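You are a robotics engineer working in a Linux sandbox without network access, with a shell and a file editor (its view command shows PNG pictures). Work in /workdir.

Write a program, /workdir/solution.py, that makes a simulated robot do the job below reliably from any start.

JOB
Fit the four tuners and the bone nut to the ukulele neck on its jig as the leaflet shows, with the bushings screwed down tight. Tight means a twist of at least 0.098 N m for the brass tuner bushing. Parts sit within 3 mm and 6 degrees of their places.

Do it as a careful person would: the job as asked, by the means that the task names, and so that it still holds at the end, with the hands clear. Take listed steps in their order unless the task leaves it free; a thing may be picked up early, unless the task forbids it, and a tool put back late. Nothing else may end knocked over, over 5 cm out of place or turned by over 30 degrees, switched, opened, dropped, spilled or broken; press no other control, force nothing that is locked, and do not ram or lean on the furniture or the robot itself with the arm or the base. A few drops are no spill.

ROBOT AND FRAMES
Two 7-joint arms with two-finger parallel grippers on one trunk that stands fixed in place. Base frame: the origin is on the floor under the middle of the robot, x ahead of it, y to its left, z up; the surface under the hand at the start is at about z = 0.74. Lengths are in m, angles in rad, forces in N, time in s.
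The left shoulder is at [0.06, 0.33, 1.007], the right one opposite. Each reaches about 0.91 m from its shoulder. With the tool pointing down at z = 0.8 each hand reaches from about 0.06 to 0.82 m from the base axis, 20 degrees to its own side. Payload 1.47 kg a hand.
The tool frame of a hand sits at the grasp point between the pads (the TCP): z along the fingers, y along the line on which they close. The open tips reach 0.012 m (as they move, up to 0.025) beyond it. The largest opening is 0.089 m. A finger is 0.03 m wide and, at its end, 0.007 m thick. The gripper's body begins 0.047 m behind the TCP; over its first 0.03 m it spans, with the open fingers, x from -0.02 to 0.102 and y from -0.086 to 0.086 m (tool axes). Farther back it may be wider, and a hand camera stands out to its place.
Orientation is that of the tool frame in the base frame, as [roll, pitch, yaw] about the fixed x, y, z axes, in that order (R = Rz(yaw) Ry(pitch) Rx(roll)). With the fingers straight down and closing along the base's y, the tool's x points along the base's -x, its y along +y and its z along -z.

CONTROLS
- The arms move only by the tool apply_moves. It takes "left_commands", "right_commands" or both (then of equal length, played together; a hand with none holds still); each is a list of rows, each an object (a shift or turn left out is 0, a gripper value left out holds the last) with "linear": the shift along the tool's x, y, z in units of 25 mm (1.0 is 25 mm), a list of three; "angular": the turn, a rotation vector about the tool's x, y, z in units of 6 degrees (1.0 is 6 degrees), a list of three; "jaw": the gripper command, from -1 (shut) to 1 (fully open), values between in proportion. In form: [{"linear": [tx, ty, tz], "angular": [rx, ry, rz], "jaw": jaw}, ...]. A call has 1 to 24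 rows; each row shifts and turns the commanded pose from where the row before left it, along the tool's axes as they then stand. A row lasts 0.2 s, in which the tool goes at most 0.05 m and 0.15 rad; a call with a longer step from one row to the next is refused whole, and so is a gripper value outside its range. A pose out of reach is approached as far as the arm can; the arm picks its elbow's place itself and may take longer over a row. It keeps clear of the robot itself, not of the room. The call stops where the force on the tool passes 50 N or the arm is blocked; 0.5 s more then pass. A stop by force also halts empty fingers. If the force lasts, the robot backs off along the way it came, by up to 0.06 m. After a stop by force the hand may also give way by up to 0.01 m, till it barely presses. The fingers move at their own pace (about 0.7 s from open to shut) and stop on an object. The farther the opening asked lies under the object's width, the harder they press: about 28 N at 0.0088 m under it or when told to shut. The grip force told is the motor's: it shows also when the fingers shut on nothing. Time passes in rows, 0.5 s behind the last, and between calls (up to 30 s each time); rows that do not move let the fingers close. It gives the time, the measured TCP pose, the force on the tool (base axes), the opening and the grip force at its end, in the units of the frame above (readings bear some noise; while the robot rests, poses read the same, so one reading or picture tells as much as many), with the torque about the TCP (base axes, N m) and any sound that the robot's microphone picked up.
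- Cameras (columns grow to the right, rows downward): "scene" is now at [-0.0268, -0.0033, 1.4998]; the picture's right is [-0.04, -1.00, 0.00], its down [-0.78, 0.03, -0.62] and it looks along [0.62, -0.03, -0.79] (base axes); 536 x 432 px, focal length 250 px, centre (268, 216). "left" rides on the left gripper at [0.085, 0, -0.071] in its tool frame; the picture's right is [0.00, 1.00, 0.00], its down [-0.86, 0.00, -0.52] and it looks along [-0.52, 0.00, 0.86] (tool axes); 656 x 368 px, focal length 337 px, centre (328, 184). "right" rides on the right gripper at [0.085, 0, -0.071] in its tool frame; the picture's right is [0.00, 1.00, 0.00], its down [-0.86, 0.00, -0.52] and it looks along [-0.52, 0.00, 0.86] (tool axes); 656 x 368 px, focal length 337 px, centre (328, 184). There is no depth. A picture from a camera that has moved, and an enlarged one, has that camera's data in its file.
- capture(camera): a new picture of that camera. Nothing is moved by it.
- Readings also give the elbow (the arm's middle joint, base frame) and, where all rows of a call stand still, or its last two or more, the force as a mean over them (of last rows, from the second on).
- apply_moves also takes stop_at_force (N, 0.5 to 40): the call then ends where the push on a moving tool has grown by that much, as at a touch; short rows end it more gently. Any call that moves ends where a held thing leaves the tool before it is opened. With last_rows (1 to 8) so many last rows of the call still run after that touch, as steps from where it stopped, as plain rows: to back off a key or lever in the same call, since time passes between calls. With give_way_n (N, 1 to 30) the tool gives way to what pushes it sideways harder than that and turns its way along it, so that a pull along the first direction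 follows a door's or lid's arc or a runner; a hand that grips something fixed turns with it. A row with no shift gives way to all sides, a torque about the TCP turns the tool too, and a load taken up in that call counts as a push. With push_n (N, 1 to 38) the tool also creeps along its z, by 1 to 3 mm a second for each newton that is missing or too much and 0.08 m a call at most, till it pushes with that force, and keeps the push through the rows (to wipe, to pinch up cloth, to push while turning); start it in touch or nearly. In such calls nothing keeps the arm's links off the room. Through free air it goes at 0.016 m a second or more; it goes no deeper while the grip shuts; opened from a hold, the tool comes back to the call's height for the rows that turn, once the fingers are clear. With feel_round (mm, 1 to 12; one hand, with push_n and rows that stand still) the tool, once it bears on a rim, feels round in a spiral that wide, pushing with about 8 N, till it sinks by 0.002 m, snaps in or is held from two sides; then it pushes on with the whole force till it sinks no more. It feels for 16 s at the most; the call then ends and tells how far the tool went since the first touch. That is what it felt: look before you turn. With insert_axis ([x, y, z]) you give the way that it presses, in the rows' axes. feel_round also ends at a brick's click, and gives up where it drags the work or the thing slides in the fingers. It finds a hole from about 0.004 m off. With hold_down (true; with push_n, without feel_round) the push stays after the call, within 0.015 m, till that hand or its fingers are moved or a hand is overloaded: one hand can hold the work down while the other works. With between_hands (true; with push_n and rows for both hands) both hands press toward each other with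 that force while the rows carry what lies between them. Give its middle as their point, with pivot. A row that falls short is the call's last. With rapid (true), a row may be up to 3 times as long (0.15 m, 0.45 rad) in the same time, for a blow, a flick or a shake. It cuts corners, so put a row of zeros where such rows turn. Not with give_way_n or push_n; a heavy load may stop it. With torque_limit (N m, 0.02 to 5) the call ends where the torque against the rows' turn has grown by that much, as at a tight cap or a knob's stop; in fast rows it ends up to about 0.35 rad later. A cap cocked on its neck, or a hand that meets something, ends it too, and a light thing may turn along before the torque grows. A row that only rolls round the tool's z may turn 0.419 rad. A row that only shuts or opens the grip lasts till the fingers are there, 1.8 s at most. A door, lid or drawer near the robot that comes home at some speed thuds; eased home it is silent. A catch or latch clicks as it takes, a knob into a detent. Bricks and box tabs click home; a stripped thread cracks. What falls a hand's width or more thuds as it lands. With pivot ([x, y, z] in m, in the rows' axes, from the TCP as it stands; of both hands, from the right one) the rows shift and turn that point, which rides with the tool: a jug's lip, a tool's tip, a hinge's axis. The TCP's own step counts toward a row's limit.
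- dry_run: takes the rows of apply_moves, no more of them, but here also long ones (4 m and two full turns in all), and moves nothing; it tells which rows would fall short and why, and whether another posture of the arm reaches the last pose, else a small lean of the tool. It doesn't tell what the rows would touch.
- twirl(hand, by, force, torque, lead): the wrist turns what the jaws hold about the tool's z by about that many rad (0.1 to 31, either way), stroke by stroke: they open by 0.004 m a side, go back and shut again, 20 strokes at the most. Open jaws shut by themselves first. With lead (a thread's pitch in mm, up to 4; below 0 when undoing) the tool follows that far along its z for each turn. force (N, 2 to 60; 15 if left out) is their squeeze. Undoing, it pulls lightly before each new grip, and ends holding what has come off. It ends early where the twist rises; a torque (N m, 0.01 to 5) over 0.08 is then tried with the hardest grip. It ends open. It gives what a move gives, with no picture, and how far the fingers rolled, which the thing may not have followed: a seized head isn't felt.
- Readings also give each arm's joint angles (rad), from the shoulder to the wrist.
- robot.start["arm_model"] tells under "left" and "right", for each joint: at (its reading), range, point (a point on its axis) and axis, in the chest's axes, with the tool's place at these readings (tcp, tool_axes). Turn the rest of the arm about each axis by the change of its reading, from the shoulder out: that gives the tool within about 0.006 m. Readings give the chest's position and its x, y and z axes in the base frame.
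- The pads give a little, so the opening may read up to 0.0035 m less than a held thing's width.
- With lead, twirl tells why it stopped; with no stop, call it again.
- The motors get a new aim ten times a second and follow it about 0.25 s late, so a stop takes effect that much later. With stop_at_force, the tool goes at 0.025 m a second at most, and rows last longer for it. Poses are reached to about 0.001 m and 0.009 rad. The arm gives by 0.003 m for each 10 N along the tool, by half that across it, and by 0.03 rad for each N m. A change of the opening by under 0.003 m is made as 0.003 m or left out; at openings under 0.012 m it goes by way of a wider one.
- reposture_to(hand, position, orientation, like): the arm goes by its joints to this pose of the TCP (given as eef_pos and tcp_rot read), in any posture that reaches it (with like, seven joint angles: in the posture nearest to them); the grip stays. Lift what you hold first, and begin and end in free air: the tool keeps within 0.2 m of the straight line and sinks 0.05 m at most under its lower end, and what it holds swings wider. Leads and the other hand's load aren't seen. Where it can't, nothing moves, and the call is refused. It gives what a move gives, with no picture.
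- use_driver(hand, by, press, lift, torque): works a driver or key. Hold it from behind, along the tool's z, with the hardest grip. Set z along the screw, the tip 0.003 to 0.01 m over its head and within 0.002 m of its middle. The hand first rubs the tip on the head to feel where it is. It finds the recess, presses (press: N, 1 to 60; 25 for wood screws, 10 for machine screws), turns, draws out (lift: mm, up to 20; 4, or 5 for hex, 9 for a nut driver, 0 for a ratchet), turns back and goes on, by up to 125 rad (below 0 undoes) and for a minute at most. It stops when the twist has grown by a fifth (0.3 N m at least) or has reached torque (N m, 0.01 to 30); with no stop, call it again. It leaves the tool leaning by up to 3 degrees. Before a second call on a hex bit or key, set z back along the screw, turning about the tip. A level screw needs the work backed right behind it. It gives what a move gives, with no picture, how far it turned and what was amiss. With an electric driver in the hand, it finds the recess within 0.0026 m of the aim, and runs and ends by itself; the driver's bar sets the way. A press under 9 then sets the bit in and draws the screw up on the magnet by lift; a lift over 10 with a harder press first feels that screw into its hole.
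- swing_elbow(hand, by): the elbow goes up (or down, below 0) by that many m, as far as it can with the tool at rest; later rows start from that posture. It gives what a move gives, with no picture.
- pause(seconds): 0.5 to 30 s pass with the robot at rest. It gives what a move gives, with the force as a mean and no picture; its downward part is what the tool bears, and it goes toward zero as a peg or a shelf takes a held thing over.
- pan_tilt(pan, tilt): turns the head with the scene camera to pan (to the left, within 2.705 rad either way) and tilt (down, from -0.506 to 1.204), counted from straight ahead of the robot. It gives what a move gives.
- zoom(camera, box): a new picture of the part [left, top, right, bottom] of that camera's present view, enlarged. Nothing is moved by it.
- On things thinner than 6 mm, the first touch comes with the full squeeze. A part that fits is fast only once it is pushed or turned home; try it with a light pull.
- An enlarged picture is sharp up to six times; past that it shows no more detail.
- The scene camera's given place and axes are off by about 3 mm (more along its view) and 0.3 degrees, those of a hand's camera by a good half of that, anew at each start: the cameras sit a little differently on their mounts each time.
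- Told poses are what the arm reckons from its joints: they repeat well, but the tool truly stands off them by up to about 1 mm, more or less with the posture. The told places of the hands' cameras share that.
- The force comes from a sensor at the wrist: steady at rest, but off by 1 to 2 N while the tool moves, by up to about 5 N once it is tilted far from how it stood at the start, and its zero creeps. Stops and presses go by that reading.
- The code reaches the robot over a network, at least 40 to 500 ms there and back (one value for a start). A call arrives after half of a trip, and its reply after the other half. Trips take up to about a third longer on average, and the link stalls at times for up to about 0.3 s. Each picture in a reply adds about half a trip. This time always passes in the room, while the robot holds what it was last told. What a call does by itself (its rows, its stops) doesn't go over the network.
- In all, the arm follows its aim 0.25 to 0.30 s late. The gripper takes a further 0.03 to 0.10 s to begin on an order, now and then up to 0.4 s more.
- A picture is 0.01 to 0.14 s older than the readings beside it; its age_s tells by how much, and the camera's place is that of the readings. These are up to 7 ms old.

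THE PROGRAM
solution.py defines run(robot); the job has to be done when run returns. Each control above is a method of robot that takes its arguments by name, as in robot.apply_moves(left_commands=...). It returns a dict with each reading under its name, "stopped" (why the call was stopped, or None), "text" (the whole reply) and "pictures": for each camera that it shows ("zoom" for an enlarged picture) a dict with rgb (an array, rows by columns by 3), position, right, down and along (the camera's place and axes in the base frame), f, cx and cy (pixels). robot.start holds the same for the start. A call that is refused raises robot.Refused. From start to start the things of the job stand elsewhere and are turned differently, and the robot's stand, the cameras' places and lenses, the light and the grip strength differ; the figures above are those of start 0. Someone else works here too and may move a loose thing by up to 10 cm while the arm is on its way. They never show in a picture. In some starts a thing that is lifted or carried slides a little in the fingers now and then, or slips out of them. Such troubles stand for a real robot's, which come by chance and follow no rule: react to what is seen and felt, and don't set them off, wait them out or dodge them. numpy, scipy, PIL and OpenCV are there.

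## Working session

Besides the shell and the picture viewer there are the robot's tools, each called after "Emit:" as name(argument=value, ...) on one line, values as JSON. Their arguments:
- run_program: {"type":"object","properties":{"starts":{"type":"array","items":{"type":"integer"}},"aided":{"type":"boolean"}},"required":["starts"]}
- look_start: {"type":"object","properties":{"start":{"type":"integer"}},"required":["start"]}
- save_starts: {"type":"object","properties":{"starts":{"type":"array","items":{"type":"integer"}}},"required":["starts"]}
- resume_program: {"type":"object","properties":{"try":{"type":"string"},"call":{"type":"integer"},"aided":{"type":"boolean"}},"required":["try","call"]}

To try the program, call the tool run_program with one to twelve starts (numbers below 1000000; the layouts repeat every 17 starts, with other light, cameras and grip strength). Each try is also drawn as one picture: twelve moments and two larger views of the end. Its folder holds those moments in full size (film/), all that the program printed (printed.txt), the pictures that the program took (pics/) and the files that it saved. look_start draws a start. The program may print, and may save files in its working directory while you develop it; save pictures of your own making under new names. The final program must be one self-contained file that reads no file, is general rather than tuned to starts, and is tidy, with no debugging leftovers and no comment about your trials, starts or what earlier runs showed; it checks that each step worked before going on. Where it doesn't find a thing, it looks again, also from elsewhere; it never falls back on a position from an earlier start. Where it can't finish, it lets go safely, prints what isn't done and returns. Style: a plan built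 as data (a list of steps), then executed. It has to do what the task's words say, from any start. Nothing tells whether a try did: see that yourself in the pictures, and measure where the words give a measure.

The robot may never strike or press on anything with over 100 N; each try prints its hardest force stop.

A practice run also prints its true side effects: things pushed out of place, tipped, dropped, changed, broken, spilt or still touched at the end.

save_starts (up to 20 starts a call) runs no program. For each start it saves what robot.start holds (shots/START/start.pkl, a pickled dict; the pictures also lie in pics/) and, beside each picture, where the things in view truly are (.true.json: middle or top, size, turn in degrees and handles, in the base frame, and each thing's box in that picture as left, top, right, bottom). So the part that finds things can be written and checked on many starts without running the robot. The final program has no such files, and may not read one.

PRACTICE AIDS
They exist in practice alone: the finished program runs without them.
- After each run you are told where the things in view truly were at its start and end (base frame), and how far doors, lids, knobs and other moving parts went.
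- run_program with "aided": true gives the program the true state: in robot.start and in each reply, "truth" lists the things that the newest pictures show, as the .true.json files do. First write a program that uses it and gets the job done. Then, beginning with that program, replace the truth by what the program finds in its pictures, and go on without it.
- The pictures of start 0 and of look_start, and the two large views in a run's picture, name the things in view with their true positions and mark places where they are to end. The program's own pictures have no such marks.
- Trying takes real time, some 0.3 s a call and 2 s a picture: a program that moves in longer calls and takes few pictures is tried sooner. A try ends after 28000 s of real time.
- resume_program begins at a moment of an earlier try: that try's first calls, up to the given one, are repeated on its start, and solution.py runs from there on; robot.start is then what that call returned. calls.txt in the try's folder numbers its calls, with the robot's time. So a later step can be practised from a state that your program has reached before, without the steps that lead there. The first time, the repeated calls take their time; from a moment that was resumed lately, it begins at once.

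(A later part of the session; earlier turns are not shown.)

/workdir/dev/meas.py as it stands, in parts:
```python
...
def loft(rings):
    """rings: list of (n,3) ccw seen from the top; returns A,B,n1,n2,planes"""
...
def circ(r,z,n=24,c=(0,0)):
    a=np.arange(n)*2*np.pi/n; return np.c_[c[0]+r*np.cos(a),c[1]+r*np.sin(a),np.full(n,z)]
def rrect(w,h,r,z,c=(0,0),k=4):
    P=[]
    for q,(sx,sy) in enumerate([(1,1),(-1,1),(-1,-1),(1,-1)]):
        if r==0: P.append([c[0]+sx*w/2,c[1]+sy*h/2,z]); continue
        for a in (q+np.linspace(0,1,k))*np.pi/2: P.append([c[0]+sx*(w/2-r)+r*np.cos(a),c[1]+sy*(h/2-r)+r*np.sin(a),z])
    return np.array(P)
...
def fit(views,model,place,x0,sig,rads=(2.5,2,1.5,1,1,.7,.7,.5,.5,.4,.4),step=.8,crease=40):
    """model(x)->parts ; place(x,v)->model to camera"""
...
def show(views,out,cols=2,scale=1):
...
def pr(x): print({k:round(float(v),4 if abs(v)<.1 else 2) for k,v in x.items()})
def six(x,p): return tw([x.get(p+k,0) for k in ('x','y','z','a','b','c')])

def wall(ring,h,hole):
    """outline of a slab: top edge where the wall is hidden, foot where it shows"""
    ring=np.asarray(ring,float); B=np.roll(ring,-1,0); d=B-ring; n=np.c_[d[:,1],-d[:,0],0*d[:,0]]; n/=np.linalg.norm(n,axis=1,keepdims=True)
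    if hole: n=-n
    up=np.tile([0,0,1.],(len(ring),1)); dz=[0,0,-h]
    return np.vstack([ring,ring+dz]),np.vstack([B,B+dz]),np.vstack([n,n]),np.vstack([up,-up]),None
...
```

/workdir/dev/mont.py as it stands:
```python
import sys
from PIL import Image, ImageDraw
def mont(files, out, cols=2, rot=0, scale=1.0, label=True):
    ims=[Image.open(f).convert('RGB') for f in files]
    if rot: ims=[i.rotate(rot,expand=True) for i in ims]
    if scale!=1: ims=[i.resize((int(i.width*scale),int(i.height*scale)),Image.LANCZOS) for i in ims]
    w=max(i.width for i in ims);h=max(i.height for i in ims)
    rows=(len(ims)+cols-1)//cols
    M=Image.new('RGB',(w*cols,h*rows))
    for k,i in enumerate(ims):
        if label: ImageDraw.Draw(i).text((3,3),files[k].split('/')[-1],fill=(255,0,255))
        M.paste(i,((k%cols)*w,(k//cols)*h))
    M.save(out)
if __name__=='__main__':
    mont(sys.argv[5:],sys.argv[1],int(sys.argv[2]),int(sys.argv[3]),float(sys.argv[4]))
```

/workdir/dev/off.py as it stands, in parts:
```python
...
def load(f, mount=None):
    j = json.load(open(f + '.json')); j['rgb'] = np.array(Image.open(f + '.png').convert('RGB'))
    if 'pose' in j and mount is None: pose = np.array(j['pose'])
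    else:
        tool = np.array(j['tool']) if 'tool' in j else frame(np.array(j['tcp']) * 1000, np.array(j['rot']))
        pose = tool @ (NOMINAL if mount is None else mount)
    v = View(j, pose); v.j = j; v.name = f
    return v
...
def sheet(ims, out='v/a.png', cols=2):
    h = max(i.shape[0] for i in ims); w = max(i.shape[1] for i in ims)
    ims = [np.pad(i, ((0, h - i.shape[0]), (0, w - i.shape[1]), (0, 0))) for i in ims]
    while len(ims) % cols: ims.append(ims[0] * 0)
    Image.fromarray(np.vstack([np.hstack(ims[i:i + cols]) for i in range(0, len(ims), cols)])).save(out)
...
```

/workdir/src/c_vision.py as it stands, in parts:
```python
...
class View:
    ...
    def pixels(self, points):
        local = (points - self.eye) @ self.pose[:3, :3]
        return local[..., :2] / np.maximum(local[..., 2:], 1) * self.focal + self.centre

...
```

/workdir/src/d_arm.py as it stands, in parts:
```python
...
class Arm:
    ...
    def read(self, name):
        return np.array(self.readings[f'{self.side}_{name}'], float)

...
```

Emit:
run_program(starts=[18,35], aided=true)

```text
start 18: the program ran to its end; ended at 688 s after 377 calls; force stops 0; side effects: none; picture: runs/012_start18/film.png
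truly, at the start (base frame, m): ukulele tuner middle [0.422, 0.075, 0.76], turned -123.0 degrees; ukulele tuner middle [0.558, 0.099, 0.778], turned -180.0 degrees; ukulele tuner middle [0.42, 0.016, 0.76], turned 165.0 degrees; ukulele tuner middle [0.684, 0.047, 0.778], turned -150.0 degrees; ukulele neck middle [0.495, 0.113, 0.777], turned -90.0 degrees; white bone nut middle [0.566, -0.11, 0.745], turned 100.0 degrees; brass tuner bushing middle [0.656, -0.115, 0.746], turned -29.0 degrees; brass tuner bushing middle [0.703, -0.034, 0.746], turned -109.0 degrees; brass tuner bushing middle [0.602, 0.04, 0.764], turned -88.0 degrees; brass tuner bushing middle [0.602, 0.118, 0.764], turned -9.0 degrees; brass baseplate middle [0.5, -0.202, 0.747], turned -90.0 degrees; wound coil middle [0.585, -0.192, 0.746], turned -90.0 degrees; wound coil middle [0.643, -0.192, 0.746], turned -90.0 degrees; tuner jig board middle [0.575, 0.112, 0.755], turned -90.0 degrees; cream pickup cover middle [0.72, -0.197, 0.752], turned -90.0 degrees; polishing cloth middle [0.544, 0.43, 0.76], its own corners [[0.553, 0.39, 0.741], [0.618, 0.45, 0.741], [0.565, 0.371, 0.765], [0.422, 0.464, 0.741]], 22% lying open
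truly, at the end (base frame, m): ukulele tuner middle [0.646, 0.27, 0.778], turned -90.0 degrees; ukulele tuner middle [0.584, 0.224, 0.778], turned 89.0 degrees; ukulele tuner middle [0.646, 0.224, 0.778], turned -92.0 degrees; ukulele tuner middle [0.584, 0.271, 0.778], turned 87.0 degrees; ukulele neck middle [0.615, 0.113, 0.78], turned -90.0 degrees; white bone nut middle [0.566, -0.11, 0.745], turned 100.0 degrees; brass tuner bushing middle [0.656, -0.115, 0.746], turned -29.0 degrees; brass tuner bushing middle [0.703, -0.034, 0.746], turned -109.0 degrees; brass tuner bushing middle [0.597, 0.224, 0.789], turned -61.0 degrees; brass tuner bushing middle [0.597, 0.27, 0.785], turned 151.0 degrees; tuner jig board middle [0.575, 0.112, 0.755], turned -90.0 degrees; ukulele neck leaflet middle [0.85, 0.088, 0.873], turned -90.0 degrees; wax tin middle [0.74, 0.393, 0.76], turned -90.0 degrees; polishing cloth middle [0.544, 0.43, 0.76], its own corners [[0.553, 0.39, 0.741], [0.618, 0.45, 0.741], [0.565, 0.371, 0.765], [0.422, 0.464, 0.741]], 22% lying open; lemon oil middle [0.825, 0.388, 0.778], turned -90.0 degrees; brass baseplate middle [0.5, -0.202, 0.747], turned -90.0 degrees
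0.52 0.88 8.32] [-0.03  0.   -0.29] w 11.9 F [0.6 0.3 0.7] stopped in row 12 (left hand): the force on the tool changed by as much as was asked; the commanded pose now lies on the row's line, as far along as the tool got
bush-neck [-0.25, 0.37, -14.68, -1.0, -0.1, 118.9] [-17.75, 23.37, 13.32, -1.0, -0.1, 118.9]
  pic p039
  pic p040
  #299 l twirl {'hand': 'left', 'by': 6.28, 'lead': 1.0, 'torque': 0.13} at [597.8 271.4 812.8] e [ 1.2  0.6 -1.2] [0.07 0.11 0.4 ] w 19.1 F [0.5 0.2 0. ] 
      ['clock: 445.6', 'fingers rolled: 6.283', 'strokes: 4']
  pic p041
  #302 l twirl {'hand': 'left', 'by': 6.28, 'lead': 1.0, 'torque': 0.13} at [598.  272.1 812.3] e [ 0.2  0.7 -0.5] [-0.35 -0.    0.  ] w 19.1 F [0.5 0.2 0.1] 
      ['clock: 477.0', 'fingers rolled: 6.283', 'strokes: 4']
  pic p042
  #305 l twirl {'hand': 'left', 'by': 6.28, 'lead': 1.0, 'torque': 0.13} at [598.3 271.3 811.7] e [ 0.3 -0.8 -0.6] [0.23 0.   0.29] w 19.1 F [0.2 0.1 0. ] 
      ['clock: 508.6', 'fingers rolled: 6.283', 'strokes: 4']
  pic p043
  #308 l twirl {'hand': 'left', 'by': 6.28, 'lead': 1.0, 'torque': 0.13} at [598.2 271.9 811.2] e [-0.1  0.6 -0.5] [ -0.53  -0.32 -59.99] w 19.1 F [0.3 0.2 0.2] 
      ['clock: 541.8', 'fingers rolled: 6.283', 'strokes: 5']
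  pic p044
  #311 l twirl {'hand': 'left', 'by': 6.28, 'lead': 1.0, 'torque': 0.13} at [597.6 271.6 811.2] e [-0.6 -0.3  0. ] [ -1.02  -0.3  -60.44] w 19.1 F [0.3 0.2 0.3] 
      ['clock: 586.7', 'fingers rolled: 6.283', 'strokes: 7']
  pic p045
  pic p046
  pic p047
pre n [567.05, -109.04, 740.0, 0.0, 0.0, 9.5] vs [566.0, -110.0, 740.0, 0.0, 0.0, 10.0] 0.82 142
  #327 l apply_moves {'stop_at_force': 8} at [ 568.2 -109.1  783. ] e [ 1.15 -0.06 11.26] [ 0.22 -0.08  0.2 ] w 18.0 F [-0.2  1.   1.1] stopped in row 4 (left hand): the force on the tool changed by as much as was asked; the commanded pose now lies on the row's line, as far along as the tool got
  pic p048
held [1.21, 0.18, 43.0, 0.3, -179.9, -0.1] [2.04, 0.36, 43.0, -0.6, -180.0, -0.7] 0.41 75
  pic p049
SIDE [449.92, 98.28, 916.31, -0.6, -0.2, 90.5]
  pic p050
SIDE [452.73, 100.27, 916.01, 0.3, 0.5, -179.7]
  pic p051
  pic p052
neck [1.4, 0.22, 11.99, 0.2, 0.0, 0.4] 0.572118021831055 571
settle [[-0.52, -0.61], [-0.72, 0.39], [0.58, -0.41], [0.48, 0.69]]
  pic p053
  #368 l apply_moves {'stop_at_force': 4} at [619.1 183.1 820. ] e [ 1.01  0.53 -1.33] [ 0.03 -0.11 -0.04] w 0.0 F [0.3 0.2 0.3] 
nut-goal [0.9, 0.62, -4.44, -0.5, 0.1, -0.0]
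  pic p054
  pic p055
  pic p056

start 35: the program ran to its end; ended at 1008 s after 381 calls; force stops 0; side effects: none; picture: runs/012_start35/film.png
truly, at the start (base frame, m): ukulele tuner middle [0.422, 0.075, 0.76], turned -123.0 degrees; ukulele tuner middle [0.558, 0.099, 0.778], turned -180.0 degrees; ukulele tuner middle [0.42, 0.016, 0.76], turned 165.0 degrees; ukulele tuner middle [0.684, 0.047, 0.778], turned -150.0 degrees; ukulele neck middle [0.495, 0.113, 0.777], turned -90.0 degrees; white bone nut middle [0.566, -0.11, 0.745], turned 100.0 degrees; brass tuner bushing middle [0.656, -0.115, 0.746], turned -29.0 degrees; brass tuner bushing middle [0.703, -0.034, 0.746], turned -109.0 degrees; brass tuner bushing middle [0.602, 0.04, 0.764], turned -88.0 degrees; brass tuner bushing middle [0.602, 0.118, 0.764], turned -9.0 degrees; tuner jig board middle [0.575, 0.112, 0.755], turned -90.0 degrees; brass baseplate middle [0.5, -0.202, 0.747], turned -90.0 degrees; wound coil middle [0.585, -0.192, 0.746], turned -90.0 degrees; polishing cloth middle [0.544, 0.43, 0.76], its own corners [[0.553, 0.39, 0.741], [0.618, 0.45, 0.741], [0.565, 0.371, 0.765], [0.422, 0.464, 0.741]], 22% lying open; wound coil middle [0.643, -0.192, 0.746], turned -90.0 degrees; cream pickup cover middle [0.72, -0.197, 0.752], turned -90.0 degrees
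truly, at the end (base frame, m): ukulele tuner middle [0.646, 0.27, 0.778], turned -92.0 degrees; ukulele tuner middle [0.584, 0.225, 0.778], turned 87.0 degrees; ukulele tuner middle [0.646, 0.225, 0.778], turned -90.0 degrees; ukulele tuner middle [0.584, 0.271, 0.778], turned 87.0 degrees; ukulele neck middle [0.614, 0.113, 0.78], turned -90.0 degrees; white bone nut middle [0.566, -0.11, 0.745], turned 100.0 degrees; brass tuner bushing middle [0.656, -0.115, 0.746], turned -29.0 degrees; brass tuner bushing middle [0.703, -0.034, 0.746], turned -109.0 degrees; brass tuner bushing middle [0.597, 0.224, 0.785], turned -29.0 degrees; brass tuner bushing middle [0.597, 0.27, 0.785], turned 152.0 degrees; tuner jig board middle [0.575, 0.112, 0.755], turned -90.0 degrees; ukulele neck leaflet middle [0.85, 0.088, 0.873], turned -90.0 degrees; wax tin middle [0.74, 0.393, 0.76], turned -90.0 degrees; polishing cloth middle [0.544, 0.43, 0.76], its own corners [[0.553, 0.39, 0.741], [0.618, 0.45, 0.741], [0.565, 0.371, 0.765], [0.422, 0.464, 0.741]], 22% lying open; brass baseplate middle [0.5, -0.202, 0.747], turned -90.0 degrees; lemon oil middle [0.825, 0.388, 0.778], turned -90.0 degrees
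 4} at [596.9 271.4 813.8] e [-0.62  0.15  7.99] [ 0.32 -0.17  0.12] w 12.2 F [ 0.4 -0.2 -0.9] stopped in row 12 (left hand): the force on the tool changed by as much as was asked; the commanded pose now lies on the row's line, as far along as the tool got
bush-neck [-0.1, -0.14, -15.01, -0.7, -0.9, 120.3] [-17.6, 22.86, 12.99, -0.7, -0.9, 120.3]
  pic p043
  pic p044
  #310 l twirl {'hand': 'left', 'by': 6.28, 'lead': 1.0, 'torque': 0.13} at [596.8 270.9 812.2] e [-0.1 -0.5 -1.6] [ 0.17 -0.23  1.2 ] w 19.4 F [ 0.2 -0.1 -0.9] 
      ['clock: 758.6', 'fingers rolled: 6.283', 'strokes: 4']
  pic p045
  #313 l twirl {'hand': 'left', 'by': 6.28, 'lead': 1.0, 'torque': 0.13} at [596.  271.5 811. ] e [-0.8  0.6 -1.2] [-0.01  0.23  3.5 ] w 19.8 F [ 0.5 -0.3 -1. ] 
      ['clock: 795.0', 'fingers rolled: 6.283', 'strokes: 4']
  pic p046
  #316 l twirl {'hand': 'left', 'by': 6.28, 'lead': 1.0, 'torque': 0.13} at [596.4 271.7 811. ] e [0.4 0.2 0. ] [ 0.66  0.34 -0.34] w 19.8 F [ 0.5 -0.4 -0.8] 
      ['clock: 828.1', 'fingers rolled: 6.283', 'strokes: 4']
  pic p047
  #319 l twirl {'hand': 'left', 'by': 6.28, 'lead': 1.0, 'torque': 0.13} at [597.1 271.  809.8] e [ 0.7 -0.7 -1.2] [-0.27 -0.25  0.34] w 19.8 F [ 0.3 -0.2 -1. ] 
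      ['clock: 861.1', 'fingers rolled: 6.283', 'strokes: 4']
  pic p048
  #322 l twirl {'hand': 'left', 'by': 6.28, 'lead': 1.0, 'torque': 0.13} at [596.3 270.6 808.9] e [-0.8 -0.4 -0.9] [ 0.21  0.36 -3.61] w 19.8 F [ 0.5 -0.4 -1. ] 
      ['clock: 897.4', 'fingers rolled: 6.283', 'strokes: 4']
  pic p049
  pic p050
  pic p051
pre n [565.73, -109.06, 740.0, 0.0, 0.0, 9.5] vs [566.0, -110.0, 740.0, 0.0, 0.0, 10.0] 0.8 142
  #338 l apply_moves {'stop_at_force': 8} at [ 566.8 -109.8  782.1] e [ 1.07 -0.74 10.36] [ 0.22 -0.08  0.07] w 17.5 F [0.  0.2 0.1] stopped in row 4 (left hand): the force on the tool changed by as much as was asked; the commanded pose now lies on the row's line, as far along as the tool got
  pic p052
held [1.0, 0.86, 42.1, 0.1, -179.9, -0.3] [-1.22, 1.29, 42.1, -0.8, -179.6, -1.1] 0.41 66
  pic p053
SIDE [448.7, 101.3, 918.1, -1.0, -0.1, 90.3]
  pic p054
SIDE [448.57, 99.37, 917.81, 0.7, 0.8, -179.8]
  pic p055
  pic p056
neck [0.62, 0.2, 12.0, 0.3, 0.2, 0.2] 0.5598540084667221 569
settle [[0.04, -0.06]]
  pic p057
  #372 l apply_moves {'stop_at_force': 4} at [612.8 181.6 819.5] e [-0.14  0.16 -0.85] [-0.03  0.29 -0.12] w 0.0 F [ 0.3 -0.2 -1.2] 
nut-goal [-0.26, 0.02, -4.05, -1.0, 0.8, -0.1]
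  pic p058
  pic p059
  pic p060
```

```bash
cd /workdir && for s in 18 35; do grep -v 'pic p\|stop_at_force\|reposture\|clock' runs/012_start$s/printed.txt | cut -c1-150 | sed -n '3,44p' | grep -v '^pre\|^plate'; done; python3 dev/mont.py v/a.png 4 0 0.7 runs/012_start18/p0{10,11,12,29,30,31,32,33,34,35,39,40,41,43,45,46}.png
```

```text
held [-0.14, 0.57, 32.1, -155.6, 90.1, 0.2] [-0.13, 0.04, 32.11, 155.4, -89.7, -1.2] 0.88 200
held [-0.1, 0.32, 31.1, 89.6, -156.0, -0.2] [0.14, 0.02, 31.11, 89.4, -155.1, -0.8] 0.9 198
held [-0.28, 0.38, 30.4, 127.2, 127.4, -0.4] [-0.14, 0.3, 30.4, -127.3, -126.8, 2.2] 0.51 384
SIDE [450.21, 100.5, 929.8, -1.0, -1.7, -179.8]
SIDE [450.2, 99.99, 929.8, 0.2, -1.5, -89.9]
SIDE [450.74, 99.9, 929.8, 1.1, -0.9, 0.0]
settle [[-0.75, -0.01], [0.25, 0.29], [0.25, 0.29], [-0.45, -0.81]]
tuner-goal [0.45, 0.21, 0.24, 1.2, -0.7, -0.2]
held [0.55, 0.7, 31.3, 127.3, -127.2, -0.0] [0.01, 0.23, 31.3, -128.0, 125.8, -2.0] 0.58 319
settle [[0.68, -0.2], [-0.62, -0.4], [0.48, 0.9], [-0.22, -0.3]]
tuner-goal [0.11, 0.16, -0.01, 1.1, 0.4, 0.3]
held [-0.3, 1.18, 30.5, -126.7, 127.5, -0.3] [-0.68, 0.51, 30.53, -128.0, 126.4, -2.4] 0.57 300
settle [[0.68, -0.46], [0.48, 0.24], [-0.62, 0.24], [-0.62, 0.24]]
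tuner-goal [0.0, 0.48, 0.01, 1.3, 0.8, -0.1]
held [-1.01, 0.79, 30.8, 127.0, -127.5, 0.2] [-1.26, 0.21, 30.81, -127.2, 126.9, -2.0] 0.59 322
settle [[0.76, -0.34], [-0.54, -0.54], [0.46, 0.46], [-0.44, -0.64]]
tuner-goal [-0.73, 0.1, 0.37, 1.3, 0.6, -0.4]
neck [495.88, 247.51, 768.0, 0.4, -0.0, -0.0] 0.6989625098643074 548
held [0.85, -0.25, -0.01, 0.3, -0.1, -0.1] 0.7020110817689803 330
neck-goal [0.77, -0.39, 11.69, 0.1, 0.1, 0.3]
neck [1.05, -0.44, 12.0, 0.1, 0.0, 0.3] 0.6189288822531082 515
held [0.11, -0.74, 31.4, -155.5, 90.2, 0.4] [0.13, -0.03, 31.41, 156.0, -89.0, -1.3] 0.87 200
settle [[0.19, 0.22]]
bush-neck [0.39, -0.4, -0.5, -0.6, 0.0, -31.0] [-17.11, -23.4, 27.5, -0.6, 0.0, -31.0]
  #256 l twirl {'hand': 'left', 'by': 6.28, 'lead': 1.0, 'torque': 0.13} at [599.2 224.2 826.4] e [ 1.   0.4 -2.4] [ 0.    0.06 -0.17] w 0.0 F [ 0.2 -
held [0.42, -0.7, 30.7, 90.3, -155.6, -0.1] [0.89, -0.0, 30.72, 90.2, -154.7, -0.5] 0.87 198
settle [[-0.1, -0.82], [-0.2, 0.48], [-0.2, 0.48], [-0.2, -0.62]]
bush-neck [-0.25, 0.37, -14.68, -1.0, -0.1, 118.9] [-17.75, 23.37, 13.32, -1.0, -0.1, 118.9]
  #299 l twirl {'hand': 'left', 'by': 6.28, 'lead': 1.0, 'torque': 0.13} at [597.8 271.4 812.8] e [ 1.2  0.6 -1.2] [0.07 0.11 0.4 ] w 19.1 F [0.5 0.2 
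  #302 l twirl {'hand': 'left', 'by': 6.28, 'lead': 1.0, 'torque': 0.13} at [598.  272.1 812.3] e [ 0.2  0.7 -0.5] [-0.35 -0.    0.  ] w 19.1 F [0.5 0
held [-0.26, 0.35, 31.6, -155.6, 90.0, -0.0] [-0.41, -0.01, 31.61, 155.6, -89.9, -1.3] 0.86 204
held [0.15, -0.13, 31.2, -89.5, 156.0, 0.3] [0.25, -0.02, 31.21, 89.3, -155.5, -1.1] 0.85 204
held [-0.37, -0.23, 30.8, -127.3, -127.2, -0.0] [-0.14, -0.07, 30.81, -126.7, -126.7, 1.2] 0.53 384
SIDE [449.79, 99.6, 929.69, -0.2, 1.6, 179.8]
SIDE [449.8, 99.56, 929.19, 0.8, -0.8, -90.3]
SIDE [450.18, 99.23, 929.49, 1.1, -0.0, 0.0]
settle [[-0.82, 0.62], [0.28, 0.72], [0.48, -0.08], [-0.52, -0.28]]
tuner-goal [-0.42, -0.12, -0.37, 1.1, 0.2, 0.1]
held [0.1, -0.32, 30.8, 127.2, -127.3, 0.2] [-0.55, -0.02, 30.8, -126.3, 127.1, -1.4] 0.59 321
settle [[-0.66, 0.16], [0.64, 0.76], [-0.36, -0.44], [0.64, -0.34]]
tuner-goal [0.57, 0.44, -0.32, 0.9, 0.0, 0.1]
held [-0.95, 0.68, 30.6, -126.9, 127.5, -0.1] [-0.84, 0.43, 30.64, -127.6, 126.5, -2.2] 0.54 312
settle [[0.67, -0.53], [-0.43, 0.07], [0.47, 0.47], [-0.43, -0.73]]
tuner-goal [-0.45, 0.37, 0.01, 1.5, 0.6, -0.5]
held [-0.44, -1.43, 31.2, -127.8, 126.7, 0.2] [-0.47, -0.57, 31.22, -126.9, 126.4, 0.7] 0.53 297
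settle [[0.61, -0.68], [0.31, 0.22], [0.31, 0.22], [-0.59, 0.02]]
tuner-goal [0.09, 0.25, 0.1, 0.5, -1.2, 0.4]
neck [494.09, 247.7, 768.0, 0.6, -0.0, -0.1] 0.7063215989855449 554
held [0.49, 0.03, -0.01, 0.3, -0.2, -0.1] 0.6915786344193786 345
neck-goal [1.15, 0.2, 14.09, 0.1, -0.1, -0.1]
neck [0.61, 0.87, 12.0, 0.3, 0.0, -0.0] 0.6066807157661291 517
held [-0.22, 0.25, 33.0, -155.9, 89.4, -0.1] [-0.04, -0.07, 33.01, 156.1, -89.7, -1.1] 0.86 202
settle [[-0.21, -0.15]]
bush-neck [-0.04, 0.37, -15.47, -0.5, 0.1, -29.8] [-17.54, -22.63, 12.53, -0.5, 0.1, -29.8]
  #256 l twirl {'hand': 'left', 'by': 6.28, 'lead': 1.0, 'torque': 0.13} at [597.1 225.2 815.6] e [ 0.4 -0.7  0.2] [ -0.27   0.13 -28.88] w 19.4 F [ 0
  #259 l twirl {'hand': 'left', 'by': 6.28, 'lead': 1.0, 'torque': 0.13} at [596.9 225.8 814.6] e [-0.2  0.6 -1. ] [-0.28 -0.04 -0.52] w 19.4 F [-0.2 
  #262 l twirl {'hand': 'left', 'by': 6.28, 'lead': 1.0, 'torque': 0.13} at [596.6 225.6 813.1] e [-0.3 -0.2 -1.5] [ 0.89  0.29 -0.29] w 19.8 F [ 0.  
  #265 l twirl {'hand': 'left', 'by': 6.28, 'lead': 1.0, 'torque': 0.13} at [597.  224.  811.4] e [ 0.4 -1.6 -1.7] [ 0.71 -0.14 -0.57] w 19.4 F [ 0.2 
  #268 l twirl {'hand': 'left', 'by': 6.28, 'lead': 1.0, 'torque': 0.13} at [597.3 224.3 810.6] e [ 0.3  0.3 -0.8] [ 0.1  -0.06 -0.34] w 19.4 F [ 0.2 
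held [0.0, -0.69, 30.8, 90.1, -155.7, -0.2] [-0.34, -0.03, 30.82, 89.6, -155.3, -1.0] 0.86 204
```

View /workdir/v/a.png

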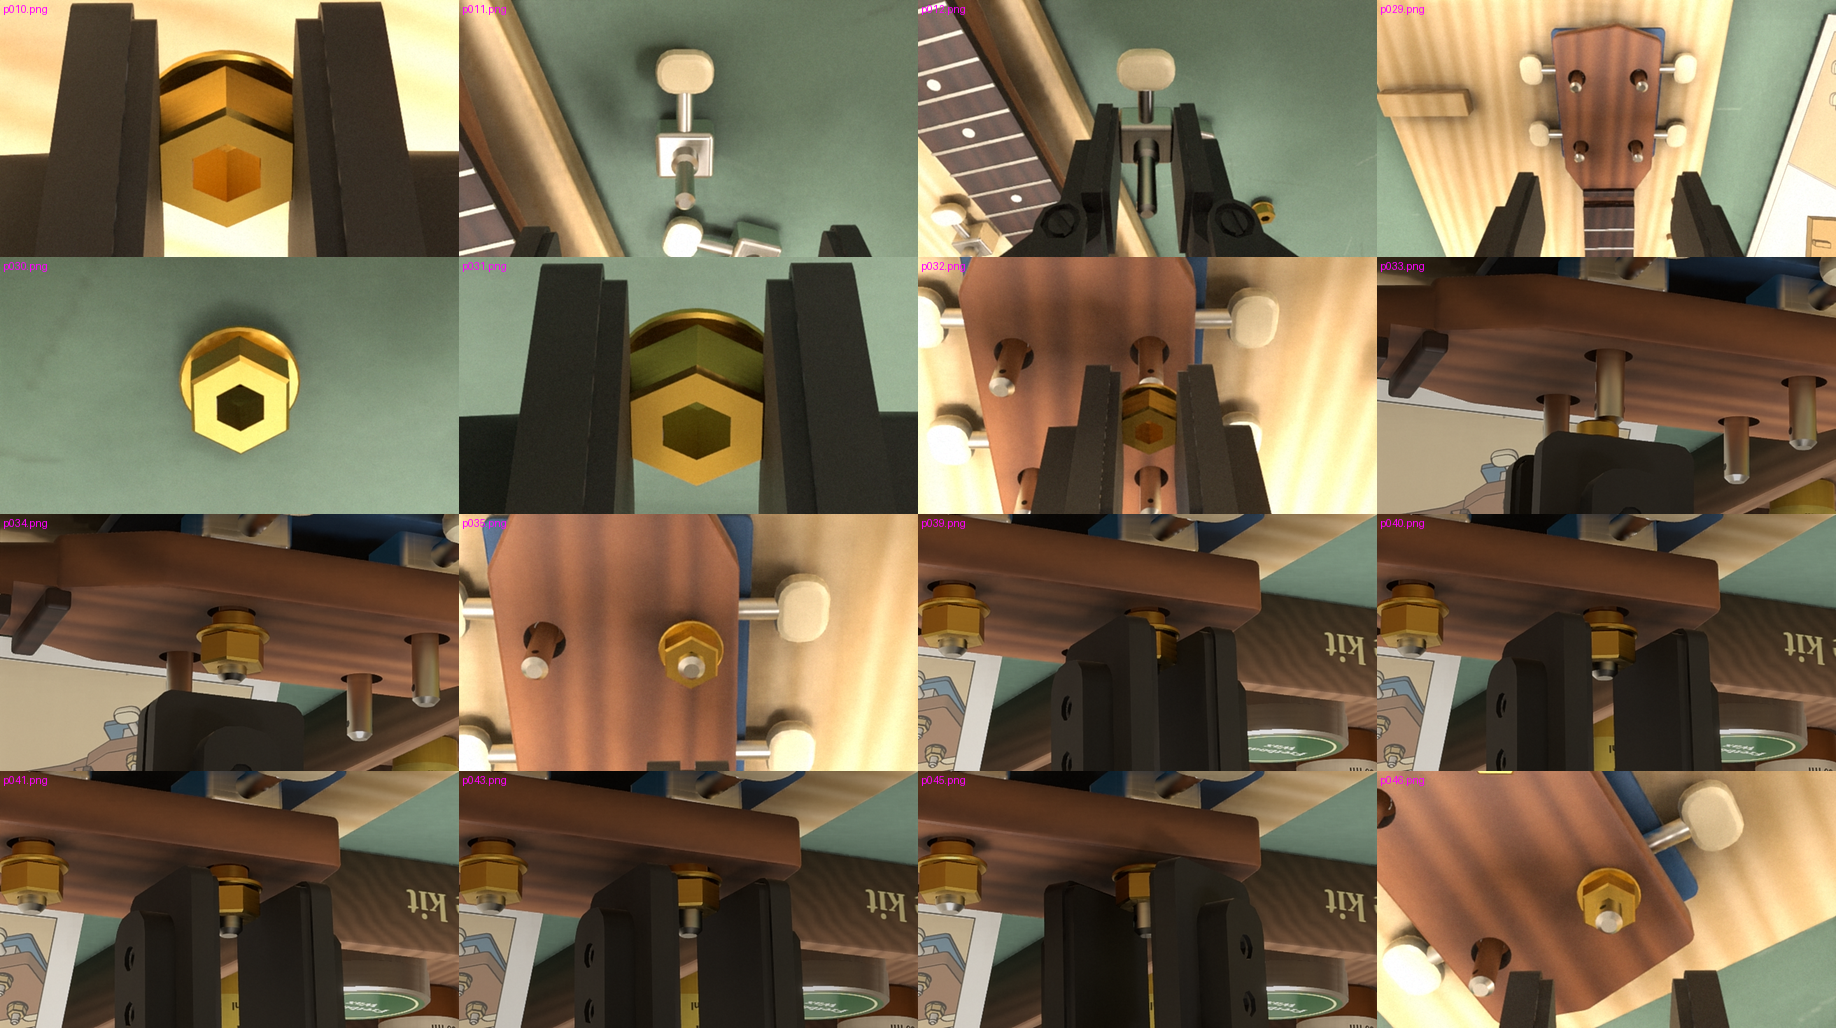

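```bash
cd /workdir && ls runs/012_start18 | grep -v '^p0'; grep -n twirl runs/012_start18/calls.txt | head; grep -A2 twirl runs/012_start18/printed.txt | head -4 | cut -c1-400; cat > dev/t3.py <<'EOF'
exec(open('dev/off.py').read())
ims=[]
for n,P in [('p013',(450.21, 100.5, 929.8)),('p014',(450.2, 99.99, 929.8)),('p015',(450.74, 99.9, 929.8))]:
    v=load('runs/012_start18/'+n); P=np.array(P); s=12
    lo,hi=(-14,14) if n!='p014' else (-18,40)
    xs=np.arange(lo,hi,1/s); zs=np.arange(44,-4,-1/s)
    G=P+np.stack([np.tile(xs,(len(zs),1)),np.zeros((len(zs),len(xs))),np.tile(zs[:,None],(1,len(xs)))],-1)
    im=cv2.remap(v.rgb,v.pixels(G).astype(np.float32),None,cv2.INTER_CUBIC); im=(255*(im/255.)**.55).astype(np.uint8)
    for k in range(lo,hi): im[-8-8*(k%5==0):,(k-lo)*s]=(255,0,0)
    for k in range(-3,44): im[(44-k)*s,:8+8*(k%5==0)]=(255,0,0); im[(44-k)*s,::12 if k%5 else 3]=(255,0,0)
    ims.append(im)
sheet([np.hstack(ims)],cols=1)
EOF
python3 dev/t3.py
```

```text
calls.txt
film
film.png
pics
printed.txt
solution.py
256:256 350.7 s twirl
299:299 445.6 s twirl
302:302 477.0 s twirl
305:305 508.6 s twirl
308:308 541.8 s twirl
311:311 586.7 s twirl
  #256 l twirl {'hand': 'left', 'by': 6.28, 'lead': 1.0, 'torque': 0.13} at [599.2 224.2 826.4] e [ 1.   0.4 -2.4] [ 0.    0.06 -0.17] w 0.0 F [ 0.2 -0.1 -0.1] the grip shut on nothing
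      ['clock: 350.7', 'fingers rolled: 1.047', 'strokes: 1', 'stopped: the grip shut on nothing']
  pic p034
--
```

View /workdir/v/a.png

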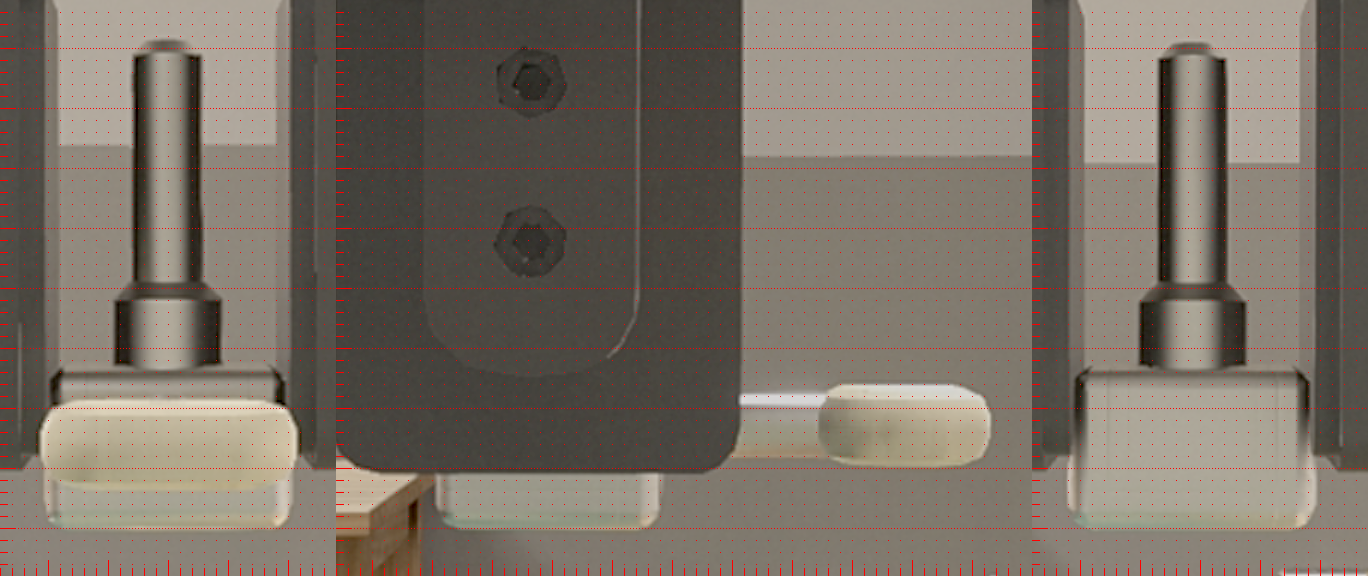

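```bash
cd /workdir
cat > dev/m7.py <<'EOF'
from meas import *
import pickle
M=pickle.load(open('dev/mounts.pkl','rb'))
def model(x):
    box=lambda w,l,c,z0,z1,r=0: loft([rrect(w,l,r,z,c) for z in (z0,z1)])
    ps=[box(x['bw'],x['bl'],(x['bx'],x['by']),-18,0),box(x['kw'],x['kl'],(x['kx'],x['ky']),0,x['kh']),wall(rrect(x['pw'],x['pl'],3,4),4,False)]
    ps+=[wall(rrect(x['qw'],x['ql'],0,4,(a,b)),4,True) for a in (-17.5,17.5) for b in (-23,23)]
    ps+=[loft([circ(x['gr'],z,12,(x['gx'],x['gy']-i*x['gd'])) for z in (0,x['gh'])]) for i in range(4)]
    return ps
x0=dict(bw=225,bl=420,bx=-39.5,by=-136.5,kw=70,kl=36,kx=0,ky=-294.5,kh=13,pw=68,pl=92,qw=19.5,ql=21.4,gr=2.7,gx=55.5,gy=-91.5,gd=42,gh=8)
for s,c in [(0,(575,12)),(10,(625,-38)),(4,(675,12)),(12,(625,62))]:
    V=[];x=dict(x0);sig={}
    for side in ('left','right'):
        for i in range(6):
            v=load(f'runs/008_start{s}/{side}_s{i}'); v['cam']=np.array(v['j']['tool'])@M[s,side]; v['key']=f'v{side}{i//3}'; V.append(v)
            for k in 'xyz': x[v['key']+k]=0; sig[v['key']+k]=.7
    x.update(ox=c[0]+39.5,oy=c[1]+136.5,oz=758,oc=0); sig.update(ox=3,oy=3,oz=.3,oc=.01)
    place=lambda x,v: np.linalg.inv(six(x,v['key'])@v['cam'])@six(x,'o')
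    x=fit(V,model,place,x,sig,rads=(4,3,2,1.5),step=2)
    sig.update({k:1.5 for k in x0}); x=fit(V,model,place,x,sig,rads=(3,2,1.5,1,.7,.6),step=1.5)
    pr({k:v for k,v in x.items() if k[0]!='v'}); print([round(v,1) for k,v in x.items() if k[0]=='v'])
show([V[i] for i in (2,3,4,8,9,10)],'v/a.png',3,.8)
EOF
python3 dev/m7.py
```

```text
{'bw': 224.96, 'bl': 420.19, 'bx': -39.83, 'by': -135.14, 'kw': 67.96, 'kl': 34.81, 'kx': 0.2, 'ky': -292.8, 'kh': 12.92, 'pw': 67.65, 'pl': 91.38, 'qw': 18.54, 'ql': 21.22, 'gr': 2.5, 'gx': 54.34, 'gy': -89.97, 'gd': 42.08, 'gh': 6.5, 'ox': 614.67, 'oy': 147.2, 'oz': 757.55, 'oc': -0.0004}
[np.float64(0.8), np.float64(0.4), np.float64(0.4), np.float64(-0.7), np.float64(0.2), np.float64(-0.0), np.float64(0.2), np.float64(-0.1), np.float64(1.2), np.float64(-0.4), np.float64(-0.5), np.float64(0.9)]
{'bw': 224.95, 'bl': 420.18, 'bx': -39.89, 'by': -135.23, 'kw': 67.84, 'kl': 34.76, 'kx': 0.13, 'ky': -293.0, 'kh': 12.93, 'pw': 67.72, 'pl': 91.57, 'qw': 18.45, 'ql': 21.18, 'gr': 2.53, 'gx': 54.39, 'gy': -90.07, 'gd': 42.09, 'gh': 6.65, 'ox': 665.09, 'oy': 97.77, 'oz': 757.75, 'oc': -0.0002}
[np.float64(1.4), np.float64(0.2), np.float64(0.1), np.float64(-1.3), np.float64(0.3), np.float64(-0.3), np.float64(-0.6), np.float64(0.3), np.float64(1.1), np.float64(0.5), np.float64(-0.8), np.float64(0.5)]
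{'bw': 225.09, 'bl': 419.91, 'bx': -39.99, 'by': -135.15, 'kw': 68.04, 'kl': 34.77, 'kx': -0.0635, 'ky': -292.88, 'kh': 12.77, 'pw': 67.77, 'pl': 91.71, 'qw': 18.75, 'ql': 21.18, 'gr': 2.6, 'gx': 54.47, 'gy': -89.97, 'gd': 42.12, 'gh': 6.61, 'ox': 715.43, 'oy': 147.33, 'oz': 757.69, 'oc': -0.0007}
[np.float64(-0.4), np.float64(-0.4), np.float64(0.3), np.float64(0.2), np.float64(0.8), np.float64(0.6), np.float64(0.4), np.float64(0.3), np.float64(0.3), np.float64(-0.2), np.float64(-0.6), np.float64(0.5)]
{'bw': 225.15, 'bl': 420.18, 'bx': -39.84, 'by': -135.14, 'kw': 68.0, 'kl': 34.75, 'kx': 0.26, 'ky': -292.91, 'kh': 12.48, 'pw': 67.76, 'pl': 91.42, 'qw': 18.53, 'ql': 21.23, 'gr': 2.51, 'gx': 54.37, 'gy': -90.01, 'gd': 42.08, 'gh': 6.47, 'ox': 664.51, 'oy': 197.65, 'oz': 757.52, 'oc': -0.0005}
[np.float64(-0.5), np.float64(0.0), np.float64(0.2), np.float64(0.1), np.float64(0.5), np.float64(0.4), np.float64(-0.2), np.float64(0.2), np.float64(0.9), np.float64(0.6), np.float64(-0.7), np.float64(1.0)]
```

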